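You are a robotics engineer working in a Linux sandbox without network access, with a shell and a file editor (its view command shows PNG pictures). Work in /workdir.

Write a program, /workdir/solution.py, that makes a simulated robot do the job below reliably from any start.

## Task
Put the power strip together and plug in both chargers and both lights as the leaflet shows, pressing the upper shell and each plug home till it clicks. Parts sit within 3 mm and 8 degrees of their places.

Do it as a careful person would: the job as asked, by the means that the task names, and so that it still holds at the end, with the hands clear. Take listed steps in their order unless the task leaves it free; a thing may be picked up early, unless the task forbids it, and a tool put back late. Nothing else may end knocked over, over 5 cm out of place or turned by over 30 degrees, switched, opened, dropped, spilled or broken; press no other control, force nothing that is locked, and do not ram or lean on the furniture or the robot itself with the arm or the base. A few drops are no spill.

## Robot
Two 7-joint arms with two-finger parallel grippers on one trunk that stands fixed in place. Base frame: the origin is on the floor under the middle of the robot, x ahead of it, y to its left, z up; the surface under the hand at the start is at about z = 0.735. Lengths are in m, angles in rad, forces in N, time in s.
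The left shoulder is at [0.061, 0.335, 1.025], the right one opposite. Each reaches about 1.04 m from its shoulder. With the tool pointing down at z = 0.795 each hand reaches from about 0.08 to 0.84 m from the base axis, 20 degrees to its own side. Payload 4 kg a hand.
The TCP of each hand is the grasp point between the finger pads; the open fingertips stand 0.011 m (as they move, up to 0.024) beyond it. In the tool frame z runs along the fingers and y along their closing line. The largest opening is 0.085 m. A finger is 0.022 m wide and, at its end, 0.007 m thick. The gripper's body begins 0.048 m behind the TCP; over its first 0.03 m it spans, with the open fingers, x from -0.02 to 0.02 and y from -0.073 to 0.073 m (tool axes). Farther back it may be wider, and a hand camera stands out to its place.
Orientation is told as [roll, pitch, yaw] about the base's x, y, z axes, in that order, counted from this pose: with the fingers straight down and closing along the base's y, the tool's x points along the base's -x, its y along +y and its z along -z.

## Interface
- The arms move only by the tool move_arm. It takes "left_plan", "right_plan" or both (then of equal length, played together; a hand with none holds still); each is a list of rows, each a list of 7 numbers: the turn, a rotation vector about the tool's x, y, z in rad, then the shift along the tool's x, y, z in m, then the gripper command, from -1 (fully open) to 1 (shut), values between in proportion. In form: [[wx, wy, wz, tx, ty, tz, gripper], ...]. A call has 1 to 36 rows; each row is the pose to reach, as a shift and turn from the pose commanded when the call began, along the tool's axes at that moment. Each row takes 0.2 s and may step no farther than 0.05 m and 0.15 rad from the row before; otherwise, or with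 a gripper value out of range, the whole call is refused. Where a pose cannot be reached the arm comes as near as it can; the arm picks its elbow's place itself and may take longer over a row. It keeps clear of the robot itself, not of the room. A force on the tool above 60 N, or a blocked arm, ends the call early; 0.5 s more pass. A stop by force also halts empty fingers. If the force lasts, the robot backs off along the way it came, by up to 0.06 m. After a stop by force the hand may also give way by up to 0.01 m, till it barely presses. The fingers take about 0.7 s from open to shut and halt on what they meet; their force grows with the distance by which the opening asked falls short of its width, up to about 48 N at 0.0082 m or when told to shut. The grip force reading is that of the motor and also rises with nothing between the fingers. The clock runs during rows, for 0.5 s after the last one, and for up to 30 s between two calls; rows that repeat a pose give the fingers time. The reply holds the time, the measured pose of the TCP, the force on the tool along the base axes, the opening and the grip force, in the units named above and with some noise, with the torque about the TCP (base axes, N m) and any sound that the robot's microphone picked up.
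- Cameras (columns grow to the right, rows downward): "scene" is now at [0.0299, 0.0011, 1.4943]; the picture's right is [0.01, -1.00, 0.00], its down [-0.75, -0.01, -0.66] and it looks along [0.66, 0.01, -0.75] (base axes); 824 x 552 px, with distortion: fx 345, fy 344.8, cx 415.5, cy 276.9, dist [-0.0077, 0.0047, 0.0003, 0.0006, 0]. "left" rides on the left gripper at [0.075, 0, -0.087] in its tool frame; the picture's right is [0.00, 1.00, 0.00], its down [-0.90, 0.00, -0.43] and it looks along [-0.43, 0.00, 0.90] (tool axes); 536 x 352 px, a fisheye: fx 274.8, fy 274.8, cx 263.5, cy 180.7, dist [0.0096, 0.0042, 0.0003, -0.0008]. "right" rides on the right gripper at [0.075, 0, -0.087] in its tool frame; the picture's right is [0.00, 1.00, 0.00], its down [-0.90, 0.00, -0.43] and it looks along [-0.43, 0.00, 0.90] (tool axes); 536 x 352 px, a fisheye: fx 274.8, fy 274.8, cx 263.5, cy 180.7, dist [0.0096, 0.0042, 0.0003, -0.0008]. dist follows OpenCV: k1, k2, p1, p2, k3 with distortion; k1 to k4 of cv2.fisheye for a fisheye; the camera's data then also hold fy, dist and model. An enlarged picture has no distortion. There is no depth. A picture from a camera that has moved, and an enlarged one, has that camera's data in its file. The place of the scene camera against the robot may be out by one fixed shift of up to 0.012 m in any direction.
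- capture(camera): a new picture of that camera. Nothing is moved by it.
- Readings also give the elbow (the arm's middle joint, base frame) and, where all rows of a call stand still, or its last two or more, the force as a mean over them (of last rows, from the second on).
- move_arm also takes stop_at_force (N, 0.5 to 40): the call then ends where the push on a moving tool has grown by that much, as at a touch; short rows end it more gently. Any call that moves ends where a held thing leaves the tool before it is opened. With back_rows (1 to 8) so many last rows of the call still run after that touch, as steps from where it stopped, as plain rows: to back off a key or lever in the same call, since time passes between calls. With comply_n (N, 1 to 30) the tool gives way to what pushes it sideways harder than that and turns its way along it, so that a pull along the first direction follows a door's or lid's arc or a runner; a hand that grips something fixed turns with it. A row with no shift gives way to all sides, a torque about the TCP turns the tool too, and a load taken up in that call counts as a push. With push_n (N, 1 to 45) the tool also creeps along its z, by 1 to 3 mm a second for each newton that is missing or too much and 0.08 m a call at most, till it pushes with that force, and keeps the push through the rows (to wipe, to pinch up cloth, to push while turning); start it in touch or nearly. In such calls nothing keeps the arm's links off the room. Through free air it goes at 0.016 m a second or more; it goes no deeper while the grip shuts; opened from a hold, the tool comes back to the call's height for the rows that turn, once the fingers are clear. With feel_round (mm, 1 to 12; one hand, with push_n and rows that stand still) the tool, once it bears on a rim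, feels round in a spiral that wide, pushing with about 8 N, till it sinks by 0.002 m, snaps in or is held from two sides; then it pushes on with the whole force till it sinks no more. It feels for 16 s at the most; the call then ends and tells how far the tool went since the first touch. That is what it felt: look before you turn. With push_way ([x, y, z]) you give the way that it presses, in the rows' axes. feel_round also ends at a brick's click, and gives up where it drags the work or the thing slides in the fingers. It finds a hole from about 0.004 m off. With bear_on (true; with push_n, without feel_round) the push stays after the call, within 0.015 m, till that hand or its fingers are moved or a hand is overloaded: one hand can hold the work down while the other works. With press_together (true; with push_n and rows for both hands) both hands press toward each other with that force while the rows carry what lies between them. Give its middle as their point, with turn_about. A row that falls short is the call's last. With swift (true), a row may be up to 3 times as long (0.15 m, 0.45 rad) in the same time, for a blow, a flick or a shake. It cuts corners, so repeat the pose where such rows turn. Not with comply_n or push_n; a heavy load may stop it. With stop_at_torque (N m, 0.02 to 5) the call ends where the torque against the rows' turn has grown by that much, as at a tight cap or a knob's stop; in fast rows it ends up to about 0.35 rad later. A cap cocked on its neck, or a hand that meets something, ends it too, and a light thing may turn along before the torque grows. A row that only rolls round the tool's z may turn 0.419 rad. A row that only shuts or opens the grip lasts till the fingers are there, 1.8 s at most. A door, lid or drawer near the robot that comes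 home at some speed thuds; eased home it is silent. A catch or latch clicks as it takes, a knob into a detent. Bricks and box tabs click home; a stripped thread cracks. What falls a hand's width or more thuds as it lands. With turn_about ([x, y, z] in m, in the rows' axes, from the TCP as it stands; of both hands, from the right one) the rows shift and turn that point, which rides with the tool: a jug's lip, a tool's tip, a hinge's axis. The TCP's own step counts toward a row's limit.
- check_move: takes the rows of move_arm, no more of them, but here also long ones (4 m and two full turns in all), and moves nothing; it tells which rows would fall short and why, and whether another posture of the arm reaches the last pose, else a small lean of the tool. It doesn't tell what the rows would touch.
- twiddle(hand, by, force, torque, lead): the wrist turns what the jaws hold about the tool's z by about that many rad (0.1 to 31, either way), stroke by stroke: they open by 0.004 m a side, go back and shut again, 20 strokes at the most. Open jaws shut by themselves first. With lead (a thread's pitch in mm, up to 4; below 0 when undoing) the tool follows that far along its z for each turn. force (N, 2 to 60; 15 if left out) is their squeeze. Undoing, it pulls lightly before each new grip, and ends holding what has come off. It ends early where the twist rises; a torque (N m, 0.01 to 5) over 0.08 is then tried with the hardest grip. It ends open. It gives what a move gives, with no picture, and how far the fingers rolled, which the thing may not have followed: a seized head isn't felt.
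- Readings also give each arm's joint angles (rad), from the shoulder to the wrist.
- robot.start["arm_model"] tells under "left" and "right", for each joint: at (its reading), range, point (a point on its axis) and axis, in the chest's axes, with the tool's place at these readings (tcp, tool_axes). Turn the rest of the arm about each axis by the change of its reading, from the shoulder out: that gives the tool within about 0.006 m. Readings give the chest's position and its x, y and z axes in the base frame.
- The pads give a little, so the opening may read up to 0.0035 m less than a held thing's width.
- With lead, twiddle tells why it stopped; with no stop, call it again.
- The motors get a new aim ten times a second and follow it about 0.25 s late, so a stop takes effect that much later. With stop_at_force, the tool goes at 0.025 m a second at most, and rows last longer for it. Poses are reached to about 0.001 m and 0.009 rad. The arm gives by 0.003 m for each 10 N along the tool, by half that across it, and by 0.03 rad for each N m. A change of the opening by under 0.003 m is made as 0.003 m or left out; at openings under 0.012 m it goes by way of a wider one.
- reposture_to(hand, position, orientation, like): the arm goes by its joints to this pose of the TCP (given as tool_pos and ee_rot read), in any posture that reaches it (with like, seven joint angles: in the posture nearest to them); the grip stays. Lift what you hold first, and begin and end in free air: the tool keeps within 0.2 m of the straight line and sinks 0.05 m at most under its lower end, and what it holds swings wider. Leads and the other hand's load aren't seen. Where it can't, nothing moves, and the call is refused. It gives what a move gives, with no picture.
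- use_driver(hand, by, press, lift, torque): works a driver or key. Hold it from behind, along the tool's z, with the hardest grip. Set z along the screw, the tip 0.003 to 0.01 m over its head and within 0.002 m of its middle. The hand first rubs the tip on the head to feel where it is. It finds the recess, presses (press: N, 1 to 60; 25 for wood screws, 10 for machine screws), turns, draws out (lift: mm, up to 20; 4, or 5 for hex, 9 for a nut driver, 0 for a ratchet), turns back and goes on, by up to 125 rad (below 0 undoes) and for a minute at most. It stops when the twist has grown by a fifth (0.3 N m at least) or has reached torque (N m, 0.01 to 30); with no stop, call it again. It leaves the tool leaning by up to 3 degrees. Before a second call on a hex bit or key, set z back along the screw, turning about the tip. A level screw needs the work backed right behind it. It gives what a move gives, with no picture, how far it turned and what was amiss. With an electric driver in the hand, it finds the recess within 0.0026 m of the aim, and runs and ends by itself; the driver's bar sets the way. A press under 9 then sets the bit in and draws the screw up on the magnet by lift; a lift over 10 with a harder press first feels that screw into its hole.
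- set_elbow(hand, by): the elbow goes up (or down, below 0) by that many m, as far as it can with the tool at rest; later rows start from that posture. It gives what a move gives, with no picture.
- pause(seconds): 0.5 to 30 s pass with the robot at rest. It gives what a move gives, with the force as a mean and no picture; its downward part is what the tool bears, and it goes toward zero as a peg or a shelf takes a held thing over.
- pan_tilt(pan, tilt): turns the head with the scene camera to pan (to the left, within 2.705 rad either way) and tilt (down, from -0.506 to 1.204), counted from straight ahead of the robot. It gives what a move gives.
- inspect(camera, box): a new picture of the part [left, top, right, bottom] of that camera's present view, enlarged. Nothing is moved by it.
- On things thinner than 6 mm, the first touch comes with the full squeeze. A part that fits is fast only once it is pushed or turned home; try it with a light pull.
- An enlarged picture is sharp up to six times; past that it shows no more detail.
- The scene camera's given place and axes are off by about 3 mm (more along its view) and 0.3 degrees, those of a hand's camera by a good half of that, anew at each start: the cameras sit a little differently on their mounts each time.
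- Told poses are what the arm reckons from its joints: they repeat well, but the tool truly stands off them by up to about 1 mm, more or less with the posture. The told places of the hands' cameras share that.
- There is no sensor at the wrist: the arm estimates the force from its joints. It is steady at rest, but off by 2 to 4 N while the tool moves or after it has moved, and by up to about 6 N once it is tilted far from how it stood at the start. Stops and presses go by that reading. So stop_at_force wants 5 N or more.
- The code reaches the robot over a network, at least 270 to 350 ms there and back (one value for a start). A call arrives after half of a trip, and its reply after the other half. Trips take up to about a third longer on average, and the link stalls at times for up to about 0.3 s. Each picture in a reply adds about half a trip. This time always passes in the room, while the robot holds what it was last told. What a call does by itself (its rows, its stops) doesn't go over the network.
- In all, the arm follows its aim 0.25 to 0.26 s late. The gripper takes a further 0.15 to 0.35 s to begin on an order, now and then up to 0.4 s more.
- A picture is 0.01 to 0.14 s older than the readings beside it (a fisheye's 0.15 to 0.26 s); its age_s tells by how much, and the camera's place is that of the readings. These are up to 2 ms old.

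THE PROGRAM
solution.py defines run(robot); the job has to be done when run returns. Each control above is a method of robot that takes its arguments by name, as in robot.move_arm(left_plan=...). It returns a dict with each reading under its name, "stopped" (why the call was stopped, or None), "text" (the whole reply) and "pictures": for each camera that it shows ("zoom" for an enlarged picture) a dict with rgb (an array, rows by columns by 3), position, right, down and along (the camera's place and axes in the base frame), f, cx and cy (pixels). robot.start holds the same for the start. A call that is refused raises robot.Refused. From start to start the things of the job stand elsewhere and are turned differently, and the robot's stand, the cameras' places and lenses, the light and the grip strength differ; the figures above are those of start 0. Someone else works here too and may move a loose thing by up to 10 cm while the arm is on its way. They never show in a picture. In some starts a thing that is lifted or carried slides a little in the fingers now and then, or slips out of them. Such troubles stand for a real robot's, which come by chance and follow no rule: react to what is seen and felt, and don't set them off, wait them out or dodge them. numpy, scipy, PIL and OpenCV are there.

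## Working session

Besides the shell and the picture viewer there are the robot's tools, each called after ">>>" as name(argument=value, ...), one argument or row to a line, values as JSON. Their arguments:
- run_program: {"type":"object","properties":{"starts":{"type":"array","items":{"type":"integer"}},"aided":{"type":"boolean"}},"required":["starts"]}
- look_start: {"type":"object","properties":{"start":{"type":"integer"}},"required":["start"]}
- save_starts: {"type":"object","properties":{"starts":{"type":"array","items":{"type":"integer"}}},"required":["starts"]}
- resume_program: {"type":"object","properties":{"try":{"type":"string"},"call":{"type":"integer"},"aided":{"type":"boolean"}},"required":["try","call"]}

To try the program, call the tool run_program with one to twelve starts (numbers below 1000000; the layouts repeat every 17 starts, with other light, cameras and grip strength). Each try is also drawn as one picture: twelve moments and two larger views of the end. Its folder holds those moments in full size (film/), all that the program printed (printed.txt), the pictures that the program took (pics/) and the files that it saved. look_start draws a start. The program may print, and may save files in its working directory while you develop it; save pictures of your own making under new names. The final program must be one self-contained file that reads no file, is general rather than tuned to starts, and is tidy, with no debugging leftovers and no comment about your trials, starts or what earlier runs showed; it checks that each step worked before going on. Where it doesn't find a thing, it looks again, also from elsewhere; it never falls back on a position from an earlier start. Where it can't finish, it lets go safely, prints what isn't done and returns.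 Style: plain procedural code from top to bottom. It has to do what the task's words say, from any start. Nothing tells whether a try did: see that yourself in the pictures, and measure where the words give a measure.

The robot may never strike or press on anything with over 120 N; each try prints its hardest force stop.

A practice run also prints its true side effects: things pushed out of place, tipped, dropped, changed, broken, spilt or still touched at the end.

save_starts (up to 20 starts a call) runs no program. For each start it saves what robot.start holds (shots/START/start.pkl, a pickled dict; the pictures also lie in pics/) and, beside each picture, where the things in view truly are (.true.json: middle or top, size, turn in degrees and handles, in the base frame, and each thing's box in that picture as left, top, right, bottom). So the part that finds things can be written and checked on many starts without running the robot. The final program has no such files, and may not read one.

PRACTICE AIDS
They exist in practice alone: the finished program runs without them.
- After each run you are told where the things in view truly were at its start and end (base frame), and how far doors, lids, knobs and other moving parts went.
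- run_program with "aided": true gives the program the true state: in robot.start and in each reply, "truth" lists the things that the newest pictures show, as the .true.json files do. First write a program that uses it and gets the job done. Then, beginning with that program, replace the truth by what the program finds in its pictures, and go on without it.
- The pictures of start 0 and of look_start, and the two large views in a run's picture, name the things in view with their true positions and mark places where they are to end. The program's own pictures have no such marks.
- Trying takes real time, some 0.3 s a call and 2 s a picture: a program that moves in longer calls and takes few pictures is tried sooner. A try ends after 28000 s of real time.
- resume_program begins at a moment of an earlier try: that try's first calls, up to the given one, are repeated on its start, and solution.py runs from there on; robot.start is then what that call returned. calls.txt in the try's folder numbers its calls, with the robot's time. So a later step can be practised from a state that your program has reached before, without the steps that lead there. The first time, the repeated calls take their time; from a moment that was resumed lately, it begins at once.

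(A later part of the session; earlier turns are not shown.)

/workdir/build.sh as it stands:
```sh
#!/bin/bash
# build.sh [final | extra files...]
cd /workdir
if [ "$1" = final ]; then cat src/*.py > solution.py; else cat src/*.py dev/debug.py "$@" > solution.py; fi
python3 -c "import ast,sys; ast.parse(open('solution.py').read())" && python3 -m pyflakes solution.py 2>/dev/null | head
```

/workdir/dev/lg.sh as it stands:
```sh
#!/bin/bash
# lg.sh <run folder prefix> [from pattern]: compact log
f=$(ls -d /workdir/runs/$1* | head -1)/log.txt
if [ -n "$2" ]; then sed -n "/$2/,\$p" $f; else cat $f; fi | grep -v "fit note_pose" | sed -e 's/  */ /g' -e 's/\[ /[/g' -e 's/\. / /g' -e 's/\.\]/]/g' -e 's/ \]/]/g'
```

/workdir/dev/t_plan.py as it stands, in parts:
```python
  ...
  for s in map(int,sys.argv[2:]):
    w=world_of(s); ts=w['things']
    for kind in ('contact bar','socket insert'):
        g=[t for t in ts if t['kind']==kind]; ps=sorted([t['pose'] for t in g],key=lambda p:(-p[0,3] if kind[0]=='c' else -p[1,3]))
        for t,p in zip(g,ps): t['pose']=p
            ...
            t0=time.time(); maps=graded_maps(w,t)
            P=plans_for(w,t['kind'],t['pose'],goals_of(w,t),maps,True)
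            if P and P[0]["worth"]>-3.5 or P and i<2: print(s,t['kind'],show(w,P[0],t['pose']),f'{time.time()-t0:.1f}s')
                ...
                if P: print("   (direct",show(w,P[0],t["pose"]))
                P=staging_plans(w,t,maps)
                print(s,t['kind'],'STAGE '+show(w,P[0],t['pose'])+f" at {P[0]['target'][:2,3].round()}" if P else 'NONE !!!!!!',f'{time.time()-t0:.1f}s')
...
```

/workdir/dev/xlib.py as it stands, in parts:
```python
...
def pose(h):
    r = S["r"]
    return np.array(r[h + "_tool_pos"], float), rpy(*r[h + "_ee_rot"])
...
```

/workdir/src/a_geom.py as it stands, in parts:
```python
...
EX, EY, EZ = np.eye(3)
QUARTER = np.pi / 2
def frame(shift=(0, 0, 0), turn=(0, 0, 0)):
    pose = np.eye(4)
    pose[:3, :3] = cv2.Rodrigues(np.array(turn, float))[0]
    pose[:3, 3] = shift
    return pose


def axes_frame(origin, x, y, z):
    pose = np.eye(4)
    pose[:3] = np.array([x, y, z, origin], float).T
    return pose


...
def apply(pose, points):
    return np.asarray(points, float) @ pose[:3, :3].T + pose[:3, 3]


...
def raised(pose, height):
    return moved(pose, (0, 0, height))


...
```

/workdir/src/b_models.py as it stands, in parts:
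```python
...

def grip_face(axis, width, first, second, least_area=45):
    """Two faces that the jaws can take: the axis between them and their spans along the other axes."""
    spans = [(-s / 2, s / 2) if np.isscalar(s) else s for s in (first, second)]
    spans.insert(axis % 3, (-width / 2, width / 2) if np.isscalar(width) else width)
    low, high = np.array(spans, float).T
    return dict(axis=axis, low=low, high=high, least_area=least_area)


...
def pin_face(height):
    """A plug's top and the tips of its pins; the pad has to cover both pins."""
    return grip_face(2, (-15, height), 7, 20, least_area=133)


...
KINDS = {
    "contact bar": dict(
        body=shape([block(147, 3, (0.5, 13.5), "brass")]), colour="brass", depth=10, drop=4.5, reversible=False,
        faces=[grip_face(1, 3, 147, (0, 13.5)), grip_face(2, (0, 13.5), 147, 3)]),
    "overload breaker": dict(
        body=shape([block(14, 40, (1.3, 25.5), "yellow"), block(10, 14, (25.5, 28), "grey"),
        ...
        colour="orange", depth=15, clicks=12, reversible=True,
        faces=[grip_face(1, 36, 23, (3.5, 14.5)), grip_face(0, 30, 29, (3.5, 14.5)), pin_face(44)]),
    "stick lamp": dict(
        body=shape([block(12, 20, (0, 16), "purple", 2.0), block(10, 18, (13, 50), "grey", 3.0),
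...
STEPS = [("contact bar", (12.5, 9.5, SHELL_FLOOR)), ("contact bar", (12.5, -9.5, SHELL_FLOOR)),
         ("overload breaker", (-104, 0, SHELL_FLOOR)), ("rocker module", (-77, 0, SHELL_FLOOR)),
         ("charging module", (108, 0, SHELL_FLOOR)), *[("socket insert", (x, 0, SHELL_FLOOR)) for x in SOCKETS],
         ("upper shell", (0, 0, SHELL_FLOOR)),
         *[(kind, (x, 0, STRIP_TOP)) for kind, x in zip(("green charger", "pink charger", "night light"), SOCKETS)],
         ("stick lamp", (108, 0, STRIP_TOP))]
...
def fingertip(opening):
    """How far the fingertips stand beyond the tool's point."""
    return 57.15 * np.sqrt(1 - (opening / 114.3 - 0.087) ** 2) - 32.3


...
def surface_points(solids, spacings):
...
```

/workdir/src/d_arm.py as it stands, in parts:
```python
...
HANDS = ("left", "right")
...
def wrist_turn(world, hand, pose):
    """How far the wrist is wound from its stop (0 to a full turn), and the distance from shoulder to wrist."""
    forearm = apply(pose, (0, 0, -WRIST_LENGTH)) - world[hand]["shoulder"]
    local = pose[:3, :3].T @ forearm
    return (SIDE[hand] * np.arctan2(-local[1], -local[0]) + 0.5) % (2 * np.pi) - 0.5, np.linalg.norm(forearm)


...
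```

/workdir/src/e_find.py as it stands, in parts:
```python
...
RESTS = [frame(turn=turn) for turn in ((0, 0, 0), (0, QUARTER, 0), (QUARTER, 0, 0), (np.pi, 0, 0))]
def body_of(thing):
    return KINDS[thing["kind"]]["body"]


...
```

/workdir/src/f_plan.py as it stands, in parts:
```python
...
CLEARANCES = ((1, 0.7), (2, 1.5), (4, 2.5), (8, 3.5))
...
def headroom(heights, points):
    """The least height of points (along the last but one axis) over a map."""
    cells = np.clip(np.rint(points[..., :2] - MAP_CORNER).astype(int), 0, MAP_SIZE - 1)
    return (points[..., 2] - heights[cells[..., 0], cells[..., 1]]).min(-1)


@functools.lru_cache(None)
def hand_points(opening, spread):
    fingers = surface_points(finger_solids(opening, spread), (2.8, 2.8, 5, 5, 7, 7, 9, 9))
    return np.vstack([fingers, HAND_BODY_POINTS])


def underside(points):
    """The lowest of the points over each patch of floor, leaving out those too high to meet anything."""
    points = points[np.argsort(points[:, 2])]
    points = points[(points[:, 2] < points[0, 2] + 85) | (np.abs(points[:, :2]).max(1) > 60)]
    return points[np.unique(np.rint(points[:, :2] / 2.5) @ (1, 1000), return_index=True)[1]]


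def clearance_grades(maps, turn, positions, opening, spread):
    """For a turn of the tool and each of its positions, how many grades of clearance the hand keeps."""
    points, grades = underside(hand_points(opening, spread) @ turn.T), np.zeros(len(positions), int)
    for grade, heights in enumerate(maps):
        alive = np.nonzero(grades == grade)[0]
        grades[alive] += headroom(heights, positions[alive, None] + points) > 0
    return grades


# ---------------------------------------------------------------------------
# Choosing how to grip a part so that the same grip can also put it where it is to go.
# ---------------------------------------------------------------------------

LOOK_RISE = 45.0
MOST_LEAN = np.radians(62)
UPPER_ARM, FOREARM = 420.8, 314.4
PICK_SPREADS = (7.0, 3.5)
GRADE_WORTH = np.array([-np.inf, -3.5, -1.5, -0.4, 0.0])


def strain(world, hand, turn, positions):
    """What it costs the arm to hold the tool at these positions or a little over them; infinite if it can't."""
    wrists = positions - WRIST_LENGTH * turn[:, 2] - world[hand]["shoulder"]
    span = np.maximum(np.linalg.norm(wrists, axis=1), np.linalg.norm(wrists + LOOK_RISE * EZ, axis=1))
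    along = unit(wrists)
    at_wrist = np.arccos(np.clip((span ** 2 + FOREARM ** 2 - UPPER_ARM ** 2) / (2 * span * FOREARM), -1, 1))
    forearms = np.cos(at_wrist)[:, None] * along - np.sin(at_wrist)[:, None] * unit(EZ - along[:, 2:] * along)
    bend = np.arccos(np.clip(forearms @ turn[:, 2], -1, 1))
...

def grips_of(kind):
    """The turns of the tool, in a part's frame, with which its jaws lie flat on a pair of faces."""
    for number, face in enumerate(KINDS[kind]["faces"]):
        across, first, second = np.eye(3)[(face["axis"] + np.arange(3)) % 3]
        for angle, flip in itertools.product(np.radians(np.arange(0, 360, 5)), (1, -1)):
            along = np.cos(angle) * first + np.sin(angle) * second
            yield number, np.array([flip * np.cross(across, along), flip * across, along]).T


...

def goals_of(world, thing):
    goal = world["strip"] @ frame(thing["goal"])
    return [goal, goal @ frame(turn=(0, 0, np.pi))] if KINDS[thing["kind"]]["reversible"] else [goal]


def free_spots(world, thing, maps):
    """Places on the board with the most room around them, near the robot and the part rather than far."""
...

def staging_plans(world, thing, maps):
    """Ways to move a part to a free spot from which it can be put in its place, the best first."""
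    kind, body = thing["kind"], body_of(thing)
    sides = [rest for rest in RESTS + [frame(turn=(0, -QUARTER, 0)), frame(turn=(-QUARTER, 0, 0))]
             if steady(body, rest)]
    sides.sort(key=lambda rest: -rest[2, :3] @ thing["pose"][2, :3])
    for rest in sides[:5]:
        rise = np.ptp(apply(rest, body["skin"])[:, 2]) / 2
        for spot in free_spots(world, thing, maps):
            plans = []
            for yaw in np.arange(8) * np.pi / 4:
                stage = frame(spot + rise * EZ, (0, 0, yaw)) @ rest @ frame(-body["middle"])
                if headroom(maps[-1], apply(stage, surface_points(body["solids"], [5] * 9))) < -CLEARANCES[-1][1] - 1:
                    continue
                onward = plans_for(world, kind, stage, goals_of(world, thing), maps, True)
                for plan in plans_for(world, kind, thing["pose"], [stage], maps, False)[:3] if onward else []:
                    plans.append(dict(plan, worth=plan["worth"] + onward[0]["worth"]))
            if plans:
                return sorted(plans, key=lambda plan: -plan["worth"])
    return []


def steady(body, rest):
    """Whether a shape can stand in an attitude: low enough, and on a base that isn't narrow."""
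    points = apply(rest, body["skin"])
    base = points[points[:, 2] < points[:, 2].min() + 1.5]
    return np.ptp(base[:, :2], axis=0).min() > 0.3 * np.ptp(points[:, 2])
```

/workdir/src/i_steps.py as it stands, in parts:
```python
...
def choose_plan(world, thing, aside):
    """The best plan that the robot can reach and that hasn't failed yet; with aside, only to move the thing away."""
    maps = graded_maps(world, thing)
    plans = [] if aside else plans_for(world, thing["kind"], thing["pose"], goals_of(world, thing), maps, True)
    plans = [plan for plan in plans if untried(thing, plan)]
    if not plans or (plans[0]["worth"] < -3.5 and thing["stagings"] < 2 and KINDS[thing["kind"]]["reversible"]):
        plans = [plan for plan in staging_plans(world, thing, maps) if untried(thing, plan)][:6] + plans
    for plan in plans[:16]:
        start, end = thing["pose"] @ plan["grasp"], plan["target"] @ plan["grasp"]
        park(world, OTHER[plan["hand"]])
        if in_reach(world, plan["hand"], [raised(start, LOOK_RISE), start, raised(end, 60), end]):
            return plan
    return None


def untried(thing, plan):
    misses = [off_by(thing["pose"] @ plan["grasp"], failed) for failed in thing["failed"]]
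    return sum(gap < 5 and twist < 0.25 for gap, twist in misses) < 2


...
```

```bash
cd /workdir && python3 - <<'EOF'
s=open('/workdir/src/b_models.py').read()
s=s.replace('''def grip_face(axis, width, first, second, least_area=45):
    """Two faces that the jaws can take: the axis between them and their spans along the other axes."""
''','''def grip_face(axis, width, first, second, least_area=45, yaw=0.0, worth=0.0):
    """Two faces that the jaws can take: the axis between them and their spans along the other axes."""
''').replace('least_area=least_area)','least_area=least_area, axes=frame(turn=(0, 0, yaw)), worth=worth)')
s=s.replace('least_area=133)','least_area=133, worth=-1.0)')
s=s.replace('''grip_face(0, 30, 29, (3.5, 14.5)), pin_face(44)]''','''grip_face(0, 30, 29, (3.5, 14.5)), pin_face(44)]
        + [grip_face(0, 28, 7, (19, 36), 90, np.radians(yaw), -1.5) for yaw in (-70, -18, 18, 70)]''')
open('/workdir/src/b_models.py','w').write(s)

s=open('/workdir/src/f_plan.py').read()
a=s.index('def grips_of'); b=s.index('def goals_of')
s=s[:a]+'''@functools.lru_cache(None)
def holds_of(kind, number, angle):
    """Where the tool can stand on a pair of faces with its fingers at an angle, and how well each place holds."""
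    body, face = KINDS[kind]["body"], KINDS[kind]["faces"][number]
    across, first, second = np.eye(3)[(face["axis"] + np.arange(3)) % 3]
    along = np.cos(angle) * first + np.sin(angle) * second
    aside, width = np.cross(across, along), (face["high"] - face["low"]) @ across
    sizes, middle = (face["high"] - face["low"]) * (1 - across), (face["high"] + face["low"]) / 2
    steps = [((np.arange(n) + 0.5) / n - 0.5) * size for n, size in zip(np.maximum(sizes // 1.2, 1), sizes)]
    patch = middle + np.array(list(itertools.product(*steps)))
    steps = [np.linspace(-0.6, 0.6, 13) * max(size, 14) * (size > 0) if size < 100 else np.linspace(-48, 48, 9)
             for size in sizes]
    tips = middle + np.unique(list(itertools.product(*steps)), axis=0)
    depth = (tips @ along)[:, None] - patch @ along
    touch = (np.abs((tips @ aside)[:, None] - patch @ aside) < 11) & (depth > 0) & (depth < 37)
    area = touch.mean(1) * np.prod(sizes + across)
    off = touch @ patch / np.maximum(touch.sum(1), 1)[:, None] - body["middle"]
    worth = face["worth"] + 1.5 * np.log(np.clip(area, 1, 400) / 100) - np.linalg.norm(off * (1, 1, 0.3), axis=1) / 15
    positions = apply(face["axes"], tips - fingertip(width) * along)
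    turn = face["axes"][:3, :3] @ np.array([aside, across, along]).T
    local = (surface_points(body["solids"], [3.5] * 9)[None] - positions[:, None]) @ turn
    in_line = np.abs(local[..., 0]) < 12.5
    under_pad = in_line & (np.abs(local[..., 1]) > width / 2 + 0.5) & (local[..., 2] < fingertip(width) + 1.5)
    in_palm = (np.abs(local[..., 0]) < 22) & (local[..., 2] < -32)
    free = (area > face["least_area"]) & ~(under_pad | in_palm).any(1)
    return turn, positions[free], worth[free], width


def release_spread(width):
    """How far each finger opens to let go; the jaws can't stand at under 12 mm."""
    return max(3.0, (13 - width) / 2)


def can_point(turn):
    """Whether the tool's lean, and the tilt of its closing line, are within bounds."""
    return turn[2, 2] < -np.cos(MOST_LEAN) and abs(turn[2, 1]) < 0.37


def picks_for(world, kind, pose, maps):
    """All the grips with which a hand can take a part at a pose, each with the worth of its holds."""
    picks = []
    for number, angle in itertools.product(range(len(KINDS[kind]["faces"])), np.radians(np.arange(0, 360, 5))):
        grip, holds, worth, width = holds_of(kind, number, angle)
        if not len(holds) or not can_point(pose[:3, :3] @ grip):
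            continue
        starts, spreads = apply(pose, holds), np.maximum(PICK_SPREADS, release_spread(width))
        for grip in (grip, grip * (-1, -1, 1)):
            turn = pose[:3, :3] @ grip
            costs = {hand: strain(world, hand, turn, starts) for hand in HANDS}
            if np.isinf(list(costs.values())).all():
                continue
            room = np.array([GRADE_WORTH[clearance_grades(maps, turn, starts, width, spread)] - 1.2 * index
                             for index, spread in enumerate(spreads)])
            for hand in HANDS:
                total = worth + room.max(0) - costs[hand]
                good = np.isfinite(total)
                if good.any():
                    picks.append(dict(hand=hand, grip=grip, width=width, holds=holds[good], worth=total[good], pose=pose,
                                      openings=width + 2 * spreads[room.argmax(0)[good]]))
    return picks


def plans_for(world, picks, targets, maps, seated, drop=0.0):
    """Ways to put a part at one of the targets with one of the grips that can take it, the best first."""
    plans = []
    for pick, target in itertools.product(picks, targets):
        hand, width, turn = pick["hand"], pick["width"], target[:3, :3] @ pick["grip"]
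        if not can_point(turn):
            continue
        ends = apply(raised(target, drop), pick["holds"])
        total = pick["worth"] - strain(world, hand, turn, ends)
        if np.isfinite(total).any():
            total = total + 0.6 * GRADE_WORTH[clearance_grades(maps, turn, ends, width, release_spread(width))]
        best = total.argmax()
        if np.isfinite(total[best]):
            grasp = axes_frame(pick["holds"][best], *pick["grip"].T)
            winding = [wrist_turn(world, hand, place @ grasp)[0] for place in (pick["pose"], target)]
            plans.append(dict(hand=hand, grasp=grasp, width=width, opening=pick["openings"][best], target=target,
                              seated=seated, worth=total[best] - 0.2 * np.ptp(winding)))
    return sorted(plans, key=lambda plan: -plan["worth"])


'''+s[b:]
a=s.index('def staging_plans'); b=s.index('def steady')
s=s[:a]+'''def seating_plans(world, thing, picks, maps):
    return plans_for(world, picks, goals_of(world, thing), maps, True, KINDS[thing["kind"]].get("drop", 0.0))


def staging_plans(world, thing, picks, maps):
    """Ways to move a part to a free spot from which it can be put in its place, the best first."""
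    body, spots = body_of(thing), free_spots(world, thing, maps)
    sides = [rest for rest in RESTS + [frame(turn=(0, -QUARTER, 0)), frame(turn=(-QUARTER, 0, 0))]
             if steady(body, rest)]
    sides.sort(key=lambda rest: -rest[2, :3] @ thing["pose"][2, :3])
    for rest, spot in itertools.product(sides[:5], spots):
        plans, rise = [], np.ptp(apply(rest, body["skin"])[:, 2]) / 2
        for yaw in np.arange(8) * np.pi / 4:
            stage = frame(spot + rise * EZ, (0, 0, yaw)) @ rest @ frame(-body["middle"])
            if headroom(maps[-1], apply(stage, surface_points(body["solids"], [5] * 9))) < -CLEARANCES[-1][1] - 1:
                continue
            there = plans_for(world, picks, [stage], maps, False)[:3]
            onward = there and seating_plans(world, thing, picks_for(world, thing["kind"], stage, maps), maps)
            if onward:
                plans += [dict(plan, worth=plan["worth"] + onward[0]["worth"]) for plan in there]
        if plans:
            return sorted(plans, key=lambda plan: -plan["worth"])
    return []


'''+s[b:]
open('/workdir/src/f_plan.py','w').write(s)
s=open('/workdir/src/i_steps.py').read()
s=s.replace('''    plans = [] if aside else plans_for(world, thing["kind"], thing["pose"], goals_of(world, thing), maps, True)
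    plans = [plan for plan in plans if untried(thing, plan)]
''','''    picks = picks_for(world, thing["kind"], thing["pose"], maps)
    plans = [] if aside else [plan for plan in seating_plans(world, thing, picks, maps) if untried(thing, plan)]
''').replace('staging_plans(world, thing, maps)','staging_plans(world, thing, picks, maps)')
open('/workdir/src/i_steps.py','w').write(s)
s=open('/workdir/dev/t_plan.py').read()
s=s.replace("P=plans_for(w,t['kind'],t['pose'],goals_of(w,t),maps,True)","K=picks_for(w,t['kind'],t['pose'],maps); P=seating_plans(w,t,K,maps)").replace("staging_plans(w,t,maps)","staging_plans(w,t,K,maps)")
s=s.replace("ts=w['things']\n","ts=w['things']\n    for t,(k,g) in zip(ts,STEPS): t['goal']=g\n")
open('/workdir/dev/t_plan.py','w').write(s)
EOF
time python3 dev/t_plan.py q 15 16 8 12 13 2>&1 | tail -30; ./build.sh
```

```text
15 socket insert r worth 1.3 w40/54 tip [ 0.  0. 11.] pick yaw -82 lean 0 r577 place yaw -90 lean 0 r638 2.8s
15 green charger r worth -2.0 w36/50 tip [-2.  0. 23.] pick yaw -80 lean 45L r554 place yaw -90 lean 45H r578 1.7s
15 pink charger r worth -1.7 w36/50 tip [ 2.  0. 13.] pick yaw -213 lean 33L r698 place yaw -90 lean 60H r560 1.8s
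15 night light STAGE r worth -8.8 w28/35 tip [ 1. -3. 31.] pick yaw -108 lean 18H r688 place yaw -135 lean 18 r442 at [ 570. -250.] 9.4s
16 socket insert r worth 0.5 w40/54 tip [ 0.  0. 18.] pick yaw -139 lean 0 r621 place yaw -90 lean 0 r616 1.2s
16 green charger r worth -0.8 w36/50 tip [ 2.  0. 13.] pick yaw -55 lean 35L r519 place yaw -90 lean 55H r560 0.9s
16 pink charger STAGE r worth -0.3 w36/50 tip [ 5.  0. 17.] pick yaw -82 lean 15L r704 place yaw -225 lean 15L r564 at [ 569. -349.] 7.5s
16 night light STAGE r worth -3.7 w59/73 tip [ 4.  2. 14.] pick yaw -188 lean 10H r690 place yaw -90 lean 10H r505 at [ 546. -320.] 6.2s
8 socket insert r worth 1.3 w40/54 tip [ 0.  0. 11.] pick yaw -82 lean 0 r577 place yaw -90 lean 0 r638 1.6s
8 green charger l worth -0.9 w36/50 tip [ 0.  0. 17.] pick yaw 10 lean 45L r701 place yaw 90 lean 45H r552 0.7s
8 pink charger STAGE r worth -1.8 w55/69 tip [ 6.  0. 12.] pick yaw -94 lean 5H r697 place yaw -45 lean 5H r539 at [ 551. -199.] 6.8s
8 night light r worth -3.1 w36/50 tip [ 5.  0. 12.] pick yaw -120 lean 36H r498 place yaw -270 lean 55L r555 0.7s
12 socket insert r worth -1.7 w40/47 tip [ 4.  0. 14.] pick yaw -82 lean 5L r603 place yaw -90 lean 5L r651 0.8s
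12 green charger STAGE r worth -0.5 w36/50 tip [ 3.  0. 27.] pick yaw -32 lean 15L r688 place yaw -180 lean 15L r583 at [ 572. -240.] 7.3s
12 pink charger STAGE r worth -1.0 w36/50 tip [7. 0. 0.] pick yaw -69 lean 5L r657 place yaw -45 lean 5L r496 at [ 569. -299.] 6.7s
12 night light STAGE r worth -1.7 w36/50 tip [9. 0. 3.] pick yaw -175 lean 4L r633 place yaw -90 lean 5L r519 at [ 560. -244.] 7.4s
13 socket insert r worth 0.9 w40/54 tip [ 0.  0. 11.] pick yaw -181 lean 0 r574 place yaw -90 lean 0 r638 1.5s
13 green charger r worth 1.6 w36/50 tip [0. 0. 7.] pick yaw -90 lean 10H r697 place yaw -90 lean 10H r660 1.4s
13 pink charger r worth -0.8 w36/50 tip [ 2.  0. 13.] pick yaw -71 lean 35L r519 place yaw -90 lean 55H r560 0.9s
   (direct r worth -3.7 w36/50 tip [ 5.  0. 13.] pick yaw -163 lean 29H r588 place yaw -270 lean 60L r556
13 night light STAGE r worth -1.9 w36/50 tip [ 9.  0. 10.] pick yaw -163 lean 9H r699 place yaw -225 lean 10H r482 at [ 570. -260.] 5.8s
real	1m13.815s
user	1m13.573s
sys	0m0.176s
```

>>> run_program(
  starts=[0,8],
  aided=true,
)

```text
start 0: the program ran to its end; ended at 540 s after 275 calls; force stops 0; side effects: none; picture: runs/013_start0/film.png
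truly, at the start (base frame, m): brass contact bar middle [0.715, 0.005, 0.751], turned -90.0 degrees; brass contact bar middle [0.775, 0.005, 0.751], turned -90.0 degrees; overload breaker middle [0.58, 0.245, 0.76], turned -84.0 degrees; rocker module middle [0.59, 0.18, 0.761], turned -95.0 degrees; charging module middle [0.67, 0.235, 0.759], turned -86.0 degrees; socket insert middle [0.76, 0.23, 0.759], turned -87.0 degrees; socket insert middle [0.75, 0.15, 0.759], turned -96.0 degrees; socket insert middle [0.61, -0.225, 0.759], turned -82.0 degrees; upper shell middle [0.67, 0.315, 0.759], turned 0.0 degrees; green travel charger middle [0.685, -0.337, 0.756], turned -138.0 degrees; pink travel charger middle [0.773, -0.396, 0.752], turned -90.0 degrees; orange night light middle [0.625, -0.3, 0.759], turned -82.0 degrees; purple stick lamp middle [0.75, -0.145, 0.777], turned -90.0 degrees; lower shell middle [0.61, -0.01, 0.75], turned -90.0 degrees; blue work board middle [0.67, -0.01, 0.748], turned -90.0 degrees
truly, at the end (base frame, m): brass contact bar middle [0.601, -0.021, 0.755], turned -90.0 degrees; brass contact bar middle [0.62, -0.023, 0.755], turned -90.0 degrees; overload breaker middle [0.61, 0.094, 0.764], turned -90.0 degrees; rocker module middle [0.61, 0.067, 0.765], turned -90.0 degrees; charging module middle [0.61, -0.118, 0.763], turned -90.0 degrees; socket insert middle [0.611, 0.026, 0.763], turned -90.0 degrees; socket insert middle [0.611, -0.022, 0.763], turned -90.0 degrees; socket insert middle [0.61, -0.069, 0.763], turned -90.0 degrees; upper shell middle [0.61, -0.01, 0.763], turned -90.0 degrees; green travel charger middle [0.611, 0.026, 0.791], turned 90.0 degrees; pink travel charger middle [0.611, -0.022, 0.791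], turned -90.0 degrees; orange night light middle [0.611, -0.07, 0.793], turned -90.0 degrees; purple stick lamp middle [0.61, -0.118, 0.798], turned -90.0 degrees

start 8: the program ran to its end; ended at 475 s after 249 calls; force stops 0; side effects: none; picture: runs/013_start8/film.png
truly, at the start (base frame, m): brass contact bar middle [0.715, 0.055, 0.751], turned -90.0 degrees; brass contact bar middle [0.775, 0.055, 0.751], turned -90.0 degrees; overload breaker middle [0.58, 0.295, 0.76], turned -84.0 degrees; rocker module middle [0.59, 0.23, 0.761], turned -95.0 degrees; charging module middle [0.67, 0.285, 0.759], turned -86.0 degrees; socket insert middle [0.76, 0.28, 0.759], turned -87.0 degrees; socket insert middle [0.75, 0.2, 0.759], turned -96.0 degrees; socket insert middle [0.61, -0.175, 0.759], turned -82.0 degrees; upper shell middle [0.67, 0.365, 0.759], turned 0.0 degrees; green travel charger middle [0.596, -0.257, 0.756], turned 6.0 degrees; pink travel charger middle [0.742, -0.318, 0.756], turned -94.0 degrees; orange night light middle [0.646, -0.236, 0.759], turned -120.0 degrees; purple stick lamp middle [0.75, -0.095, 0.777], turned -90.0 degrees; lower shell middle [0.61, 0.04, 0.75], turned -90.0 degrees; blue work board middle [0.67, 0.04, 0.748], turned -90.0 degrees; teal pyjama shorts middle [0.735, 0.12, 0.635], its own corners (two of the hem, then the upper outer ends) [[0.497, 0.437, 0.639], [0.497, -0.198, 0.639], [0.977, -0.079, 0.639], [0.976, 0.314, 0.644]], the middle of its top edge [0.977, 0.12, 0.635], 100% lying open
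truly, at the end (base frame, m): brass contact bar middle [0.601, 0.029, 0.755], turned -90.0 degrees; brass contact bar middle [0.62, 0.029, 0.755], turned -90.0 degrees; overload breaker middle [0.61, 0.144, 0.764], turned -90.0 degrees; rocker module middle [0.61, 0.117, 0.765], turned -90.0 degrees; charging module middle [0.61, -0.069, 0.763], turned -90.0 degrees; socket insert middle [0.61, 0.075, 0.763], turned -90.0 degrees; socket insert middle [0.61, 0.028, 0.763], turned -90.0 degrees; socket insert middle [0.61, -0.021, 0.763], turned -90.0 degrees; upper shell middle [0.61, 0.039, 0.763], turned -90.0 degrees; green travel charger middle [0.611, 0.075, 0.791], turned 90.0 degrees; pink travel charger middle [0.61, 0.027, 0.791], turned -90.0 degrees; orange night light middle [0.646, -0.236, 0.759], turned -120.0 degrees; purple stick lamp middle [0.75, -0.095, 0.777], turned -90.0 degrees
the left hand was stopped: stopped in row 4 (left hand): the held thing left the tool; the commanded pose is now the measured one
the night light isn't where it was
the night light isn't where it was
the night light isn't where it was
```

```bash
cd /workdir; dev/lg.sh 013_start0 "== green" | cut -c1-170; dev/lg.sh 013_start0 | grep -E "SEATED|==|heard" | tr '\n' ' ' | cut -c1-900
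```

```text
== green charger (call 167)
 #168 t318 l [379.6 479.9 999.8] e [-0.4 -0.1 -0.2] [-1 -3 1] F [-1 -2 0] w61.2 0N 
 PLAN green charger r STAGE worth 0.6 w36/50 tip [7 0 17] pick yaw -174 lean 0 r625 place yaw -180 lean 0 r514 8.6s
 #170 t322 r [679.8 -337.3 817.2] e [-0.6 0.6 -0.3] [-1 5 0] F [1 1 -1] w50.4 0N 
 #171 pic 44 right f 733 look_closely
 fit judge green charger d [-0.4 0.2 0.5] deg [0 -0.7 0.3] sc 0.50 sup 70
 LOOK green charger True [683.9 -337.2 756.1] tilt 90 /90 err [-1.1 -0.2 0.1] flat 0.6s
 #172 t324 r [679.9 -337.5 804.7] e [0.1 0.2 0.6] [1 2 4] F [0 2 -1] w50.4 0N 
 #173 t327 r [679.5 -338 772.5] e [-0.3 -0.3 -0.1] [1 2 3] F [2 2 1] w50.4 0N 8.0 
 #174 t329 r [679.4 -338 772.5] e [-0.4 -0.3 -0.1] [-2 2 -6] F [2 1 1] w36.0 47N 
 #175 t330 r [679.6 -337.7 818] e [-0.2 -0 0.5] [-2 0 -6] F [-2 1 -3] w36.0 47N 
 #176 t333 r [555.4 -219.9 817.1] e [0 0.1 -0.4] [2 3 3] F [1 0 -2] w36.0 47N 
 #177 pic 45 right f 698 look_at_load
 fit look_at_load green charger d [0.4 0.1 -0.1] deg [0 -0.5 -0.1] sc 0.44 sup 35
 fit look_at_load green charger d [0.3 0.1 0.3] deg [0.1 1.1 -0.3] sc 0.46 sup 37
 LOAD [559.6 -219.9 800.6] tilt 89 /90 err [-1.4 0.1 -0.4] None
 #178 t334 r [555.6 -219.9 817] e [-0.1 0.1 -0.4] [2 1 1] F [1 2 -1] w36.0 47N 
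 #179 t338 r [556 -219.5 772.3] e [0.3 0.5 2.8] [2 4 -1] F [0 0 6] w36.0 47N 8.0 
 #180 t340 r [555.9 -219.5 772.4] e [0.2 0.5 2.9] [2 3 1] F [1 0 0] w42.8 0N 
 #181 t342 r [555.8 -220.1 817.2] e [0.1 -0.1 -0.2] [2 3 1] F [1 1 -2] w42.8 0N 
 #182 t347 r [379.1 -479.7 1000.2] e [-0.9 0.3 0.2] [0 0 -3] F [2 0 -1] w42.8 0N 
 PLAN green charger l worth -0.8 w36/50 tip [2 0 13] pick yaw -0 lean 35L r635 place yaw 90 lean 55H r551 1.0s
 #184 t352 l [545.2 -219.8 817.4] e [-0.8 -0.3 -0.9] [2 0 0] F [0 -1 0] w50.4 0N 
 #185 pic 46 left f 826 look_closely
 fit judge green charger d [1.7 0.5 -0.1] deg [0.6 -0.5 0.2] sc 0.55 sup 62
 LOOK green charger True [561.7 -219.1 755.9] tilt 90 /90 err [0.7 -0.1 -0.1] flat 0.1s
 #186 t354 l [547.6 -219 803.9] e [0.2 0.1 -0.9] [4 4 1] F [0 -2 0] w50.4 0N 
 #187 t356 l [546.8 -219.6 772] e [-0.6 -0.5 -1.3] [4 4 -1] F [0 0 -1] w50.4 0N 8.0 
 #188 t358 l [547 -219.4 772.5] e [-0.4 -0.3 -0.8] [-4 3 0] F [0 0 -1] w36.0 47N 
 #189 t360 l [547.3 -218.4 834.7] e [-0.1 0.7 -0.7] [2 4 -1] F [0 -1 -2] w36.0 47N 
 #190 t367 l [608.8 42.3 839.4] e [-0.5 0.1 -0.4] [-4 -3 -4] F [-2 -3 0] w36.0 47N 
 #191 pic 47 left f 762 look_at_load
 fit look_at_load green charger d [0.8 -0.1 0.4] deg [0 -0.8 -0.2] sc 0.68 sup 52
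 fit look_at_load green charger d [1 -0.1 0.5] deg [0 -1.1 -0.2] sc 0.68 sup 52
 LOAD [608.9 26.5 825.2] tilt 1 /1 err [-1.1 0.5 -0.8] None
 #192 pic 48 left f 359 arm_error
 fit arm_error CLOSED_STRIP d [-1.1 -0.2 0.1] deg [0 0 -0.2] sc 0.53 sup 583
 #193 t370 l [608.8 41.3 839.3] e [0.3 -0.2 -0.4] [0 -4 -4] F [-1 -2 0] w36.0 47N 
 #194 t371 l [608.6 41.3 823.1] e [0.1 -0.2 -0.2] [0 -4 -4] F [-1 -3 2] w36.0 47N 8.0 
 #195 t374 l [609.4 42.1 813.8] e [0.9 0.6 12.5] [-8 1 -1] F [-1 -3 1] w36.0 47N 8.0 STOP row 9 (left hand): touch; the c 
 #196 t376 l [609.2 41.8 813.9] e [0.5 0.6 5.3] [-3 -2 0] F [-1 -1 9] w36.0 48N 
 #197 t378 l [609.1 42 810.1] e [0.4 0.4 6.7] [-5 0 -2] F [-2 0 12] w36.0 47N 
 #198 t379 l [609.3 42.1 809.3] e [0.7 0.1 11.1] [-10 -4 -2] F [-2 0 18] w36.0 47N 
 #199 t381 l [609.4 42.3 808.6] e [1 -0.4 15.6] [-17 -6 -3] F [-3 0 24] w36.0 48N 
 #200 t383 l [609.7 42.1 803.9] e [1.7 -1.2 16.1] [-19 -8 -2] F [-2 0 26] w36.0 47N heard: snap
 #201 t385 l [609.7 41.7 804.4] e [1.2 0.2 0.5] [0 -5 0] F [2 -3 2] w36.0 47N 
 #202 t386 l [608.2 41.5 804.4] e [-0.3 0 0.5] [0 4 0] F [0 -2 1] w42.8 0N 
 #203 t388 l [608.7 41.6 849.7] e [0.2 0.1 0.3] [2 4 0] F [-1 -3 0] w42.8 0N 
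== pink charger (call 203)
 #204 t392 l [379.1 479.7 1000] e [-0.9 -0.3 0] [-2 1 4] F [-1 -1 -1] w42.8 0N 
 #205 t396 r [755.2 -395.1 827.1] e [-0.3 -0.3 -0.6] [0 3 -1] F [0 1 -2] w85.2 0N 
 #206 pic 49 right f 1002 look_closely
 fit judge pink charger d [-6.4 0.3 -2.2] deg [-3.2 -8.4 1.2] sc 0.20 sup 9
 LOOK pink charger True [764.4 -384.1 754.8] tilt 103 /76 err [-8.6 12.9 2.8] 0.7s
 PLAN pink charger r STAGE worth -0.2 w36/50 tip [5 0 23] pick yaw -64 lean 8H r692 place yaw -45 lean 10L r495 8.3s
 #208 t410 r [766.6 -395 815.4] e [-0.7 -0.5 -0.1] [1 -3 0] F [1 -2 0] w50.4 0N 
 #209 pic 50 right f 864 look_closely
 fit judge pink charger d [0.9 -0.1 0.6] deg [1.5 0.9 0.2] sc 0.38 sup 43
 LOOK pink charger True [772.1 -397.2 751.1] tilt 76 /76 err [-0.9 -0.2 -0.9] 0.6s
 PLAN pink charger r worth -0.3 w36/50 tip [0 0 17] pick yaw -67 lean 37L r608 place yaw -90 lean 40H r561 0.6s
 #211 t415 r [761.9 -381.8 816.4] e [-0.3 0.3 -0] [1 3 0] F [1 -1 1] w50.4 0N 
 #212 pic 51 right f 832 look_closely
 fit judge pink charger d [-0.2 -0.4 0.4] deg [0.6 -0 -0.4] sc 0.47 sup 45
 LOOK pink charger True [771.9 -397.6 751.6] tilt 76 /76 err [-1.1 -0.6 -0.4] 0.6s
 #213 t418 r [762.6 -382.8 802.7] e [0.4 -0.2 -0.2] [0 2 -5] F [0 0 -1] w50.4 0N 
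 #214 t420 r [762.1 -382 771.4] e [-0.1 0.6 -0] [-1 2 -3] F [1 0 1] w50.4 0N 8.0 
 #215 t422 r [761.9 -382.2 771.1] e [-0.3 0.4 -0.3] [0 4 4] F [1 0 0] w36.0 47N 
 #216 t424 r [762.1 -382.7 842.4] e [-0.1 -0.1 0] [2 1 -2] F [1 1 -1] w36.0 48N 
 #217 t428 r [609 -37.3 847.2] e [-0.4 -0.3 -0.4] [-3 -2 4] F [1 2 -2] w36.0 48N 
 #218 pic 52 right f 782 look_at_load
 fit look_at_load pink charger d [-0 -0.1 -0.2] deg [-0 1.2 0.1] sc 0.58 sup 52
 fit look_at_load pink charger d [0.6 -0.2 0.3] deg [0 -0 0.1] sc 0.60 sup 55
 LOAD [608.8 -22.7 824.5] tilt 1 /1 err [-1.2 0.3 -1.5] None
 #219 pic 53 right f 333 arm_error
 fit arm_error CLOSED_STRIP d [-0.5 -1 0.1] deg [0 -0 0.1] sc 0.60 sup 320
 #220 t431 r [608.1 -37.9 847.4] e [-0.7 -0.2 -0.1] [0 -1 -2] F [1 1 -1] w36.0 48N 
 #221 t432 r [608.3 -37.7 831.9] e [-0.5 -0 -0.3] [0 0 -1] F [1 1 0] w36.0 47N 8.0 
 #222 t435 r [609.3 -36.9 823.3] e [0.5 0.8 13.1] [0 -1 0] F [1 1 1] w36.0 47N 8.0 STOP row 8 (right hand): touch; the 
 #223 t437 r [609.3 -37 823.1] e [0.3 0.8 5] [4 -3 0] F [0 -1 8] w36.0 47N 
 #224 t438 r [608.9 -37.3 818.8] e [0.1 1 5.9] [7 -6 1] F [2 1 9] w36.0 47N 
 #225 t440 r [609.1 -37.1 818] e [0.1 1.1 10.3] [9 -7 2] F [0 0 16] w36.0 47N 
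 #226 t442 r [609.6 -37.4 817.2] e [0.9 1.2 14.7] [12 -8 1] F [-2 -2 23] w36.0 47N 
 #227 t444 r [609.8 -37.3 816.7] e [1.8 1.9 19.4] [19 -10 3] F [-2 -2 29] w36.0 47N 
 #228 t446 r [610.3 -37.4 812] e [3.1 2.6 19.9] [19 -10 1] F [-3 -2 30] w36.0 47N heard: snap
 #229 t448 r [609.5 -37 812.2] e [0.7 0.7 0.2] [5 -4 -5] F [2 1 0] w36.0 47N 
 #230 t449 r [608.6 -37.6 812] e [-0.2 0.1 0] [2 3 5] F [1 1 -1] w42.8 0N 
 #231 t451 r [608.4 -37.5 857.7] e [-0.4 0.2 0.7] [2 1 3] F [1 2 -2] w42.8 0N 
== night light (call 231)
 PLAN night light r worth -3.0 w36/50 tip [5 0 12] pick yaw -262 lean 35L r612 place yaw -90 lean 55H r553 3.1s
 #233 t460 r [626 -310.8 852] e [-0.4 0.2 -0.1] [0 -2 -2] F [2 2 0] w49.7 0N 
 #234 pic 54 right f 892 look_closely
 fit judge night light d [-0.3 0.5 1] deg [1.3 0.3 0.4] sc 0.63 sup 74
 LOOK night light True [624.5 -299.1 759.4] tilt 90 /90 err [-0.5 0.9 0.4] flat 0.1s
 #235 t463 r [625.6 -309 805.3] e [-0.5 0.7 -0.1] [2 0 3] F [0 -1 0] w49.7 0N 
 #236 t465 r [625.8 -309.9 774.3] e [-0.3 -0.2 0.4] [2 0 1] F [0 1 -1] w49.7 0N 8.0 
 #237 t467 r [625.6 -309.8 774.4] e [-0.5 -0.1 0.5] [0 0 1] F [0 0 0] w36.0 38N 
 #238 t468 r [625.1 -309.6 831.6] e [-1 0.1 -0.3] [0 0 1] F [2 1 -2] w36.0 39N 
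 #240 t477 r [609.9 -85 838.6] e [0.5 0.4 0.7] [-5 3 2] F [1 0 -1] w36.0 39N 
 #241 pic 55 right f 828 look_at_load
 fit look_at_load night light d [0.3 -0 0.7] deg [0.1 0.2 -0] sc 0.48 sup 22
 fit look_at_load night light d [-1 -0.1 1] deg [0.1 4.5 -0] sc 0.47 sup 23
 LOAD [609.8 -70.4 828.5] tilt 0 /0 err [-0.2 -0.4 0.5] None
 #242 pic 56 right f 342 arm_error
 fit arm_error CLOSED_STRIP d [-0.7 -0.7 0.1] deg [0 -0 -0] sc 0.77 sup 322
 #243 t480 r [608.8 -86.2 838.1] e [0 -0.4 0.1] [-1 1 2] F [1 0 -2] w36.0 38N 
 #244 t482 r [608.6 -85.8 820.8] e [-0.2 -0 -0.4] [0 2 3] F [1 1 0] w36.0 39N 8.0 
 #245 t484 r [609.4 -85.7 812.7] e [0.6 0.1 13.5] [0 1 1] F [1 2 0] w36.0 39N 8.0 STOP row 8 (right hand): touch; the 
 #246 t486 r [609.4 -85.7 812.6] e [0.7 -0.4 5.1] [2 -2 2] F [-2 -1 8] w36.0 38N 
 #247 t488 r [609.6 -85.9 809.1] e [1.6 -0.3 6.8] [4 -5 1] F [-2 0 9] w36.0 38N 
 #248 t490 r [609.4 -85.7 808] e [2 0 10.9] [11 -9 0] F [-1 1 16] w36.0 39N 
 #249 t492 r [609.6 -85.6 807] e [2.8 0.1 15.1] [14 -11 2] F [0 -1 22] w36.0 39N 
 #250 t494 r [609.5 -85.3 802.5] e [3.1 0.7 15.8] [15 -9 0] F [0 -1 24] w36.0 39N heard: snap
 #251 t495 r [609.6 -84.9 802.7] e [0.8 0.9 0.2] [4 -6 -1] F [3 3 0] w36.0 39N 
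 #252 t497 r [608.4 -85 802.5] e [-0.4 0.8 0] [4 -5 -1] F [1 0 0] w42.8 0N 
 #253 t498 r [608.9 -85.2 848.2] e [0.1 0.6 0.7] [2 -6 -3] F [0 1 -3] w42.8 0N 
== stick lamp (call 253)
 PLAN stick lamp r worth 0.9 w10/24 tip [0 -3 22] pick yaw -182 lean 5H r696 place yaw -180 lean 5H r573 2.1s
 #255 t502 r [608.9 -85.3 854.9] e [0.1 0.3 0.5] [1 -4 0] F [0 1 -2] w42.8 0N 
 #256 t507 r [749.6 -145.7 854.2] e [-0.1 0.7 -0.2] [0 -4 -1] F [0 0 -1] w23.7 0N 
 #257 pic 57 right f 1228 look_closely
 fit judge stick lamp d [-3.9 1.3 2.3] deg [-0.1 -1.5 1.8] sc 0.37 sup 17
 LOOK stick lamp True [749.2 -145.2 778] tilt 0 /0 err [-0.8 -0.2 1] flat 0.1s
 #258 t509 r [744.5 -144.3 837.2] e [0.2 0.9 0.8] [0 2 3] F [1 0 0] w23.7 0N 
 #259 t511 r [744.4 -144.9 804.6] e [0.1 0.3 -0.3] [0 3 1] F [0 -1 1] w23.7 0N 8.0 
 #260 t513 r [744.5 -145 804.9] e [0.2 0.2 -0] [0 3 1] F [0 -1 1] w10.0 48N 
 #261 t515 r [744.2 -145.2 846.6] e [-0.1 -0 0.2] [0 3 1] F [1 0 -2] w10.0 48N 
 #262 t517 r [604.3 -118.2 855.4] e [-0.3 0.2 0.4] [0 0 0] F [1 0 -2] w10.0 48N 
 #263 pic 58 right f 887 look_at_load
 fit look_at_load stick lamp d [0.3 -0.2 -0.4] deg [0 -0 0] sc 0.48 sup 9
 fit look_at_load stick lamp d [1.6 -0.2 -3.4] deg [-0 1 0] sc 0.63 sup 14
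 LOAD [607.4 -117.9 825.1] tilt 1 /0 err [-2.6 0.1 -2.9] None
 #264 pic 59 right f 191 arm_error
 fit arm_error CLOSED_STRIP d [-0.8 0.4 0.2] deg [-0 0 -0] sc 0.56 sup 730
 #265 t519 r [605.6 -118 854.3] e [-0.4 0.1 -0.8] [1 -3 4] F [0 0 1] w10.0 48N 
 #266 t521 r [605.9 -117.7 843] e [-0.1 0.4 0.3] [1 -4 4] F [1 0 1] w10.0 48N 8.0 
 #267 t523 r [606 -117.4 835.7] e [0 0.7 11] [1 -4 2] F [0 1 1] w10.0 48N 8.0 STOP row 7 (right hand): touch; the 
 #268 t525 r [606.1 -118.2 832.7] e [0.3 -0.2 2.2] [1 4 2] F [0 -1 4] w10.0 48N 
 #269 t527 r [606.3 -118 830.3] e [0.5 0.3 5] [1 4 2] F [-1 -1 9] w10.0 48N 
 #270 t529 r [606.2 -118 826.9] e [0.8 0.6 6.8] [3 -1 2] F [-1 0 10] w10.0 48N 
 #271 t530 r [606.8 -117.8 824.9] e [1.7 0.8 10] [3 -3 2] F [-2 -1 15] w10.0 48N heard: snap
 #272 t532 r [606.2 -118.5 825.4] e [0.2 -0.4 0.5] [3 2 2] F [2 0 0] w10.0 48N 
 #273 t533 r [606.1 -118.6 825.3] e [0.1 -0.5 0.4] [3 2 2] F [2 0 0] w16.8 0N 
 #274 t535 r [605.9 -117.9 870.7] e [-0.1 0.2 0.4] [3 2 2] F [2 0 -2] w16.8 0N 
 #275 t539 r [379.4 -479.7 1000.3] e [-0.6 0.3 0.3] [4 4 1] F [2 4 0] w16.8 0N 
== contact bar (call 18)  SEATED True == contact bar (call 35)  SEATED True == overload breaker (call 51)  SEATED True == rocker module (call 67)  SEATED True == charging module (call 83)  SEATED True == socket insert (call 99)  SEATED True == socket insert (call 115)  SEATED True == socket insert (call 131)  SEATED True == upper shell (call 148)  #164 t301 l [609.4 -9.7 780.1] e [1.4 -1.2 13.5] [-4 -3 1] F [-5 1 19] w54.0 47N heard: snap == green charger (call 167)  #200 t383 l [609.7 42.1 803.9] e [1.7 -1.2 16.1] [-19 -8 -2] F [-2 0 26] w36.0 47N heard: snap == pink charger (call 203)  #228 t446 r [610.3 -37.4 812] e [3.1 2.6 19.9] [19 -10 1] F [-3 -2 30] w36.0 47N heard: snap == night light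 (call 231)  #250 t494 r [609.5 -85.3 802.5] e [3.1 0.7 15.8] [15 -9 0] F [0 -1 24] w36.0 39N heard: snap == stick lamp (call 253)  #271 t530 r [606.8 -117.8 824.9] e [1.7 0.8 10] [3 -3 2] F [-2 -1 
```

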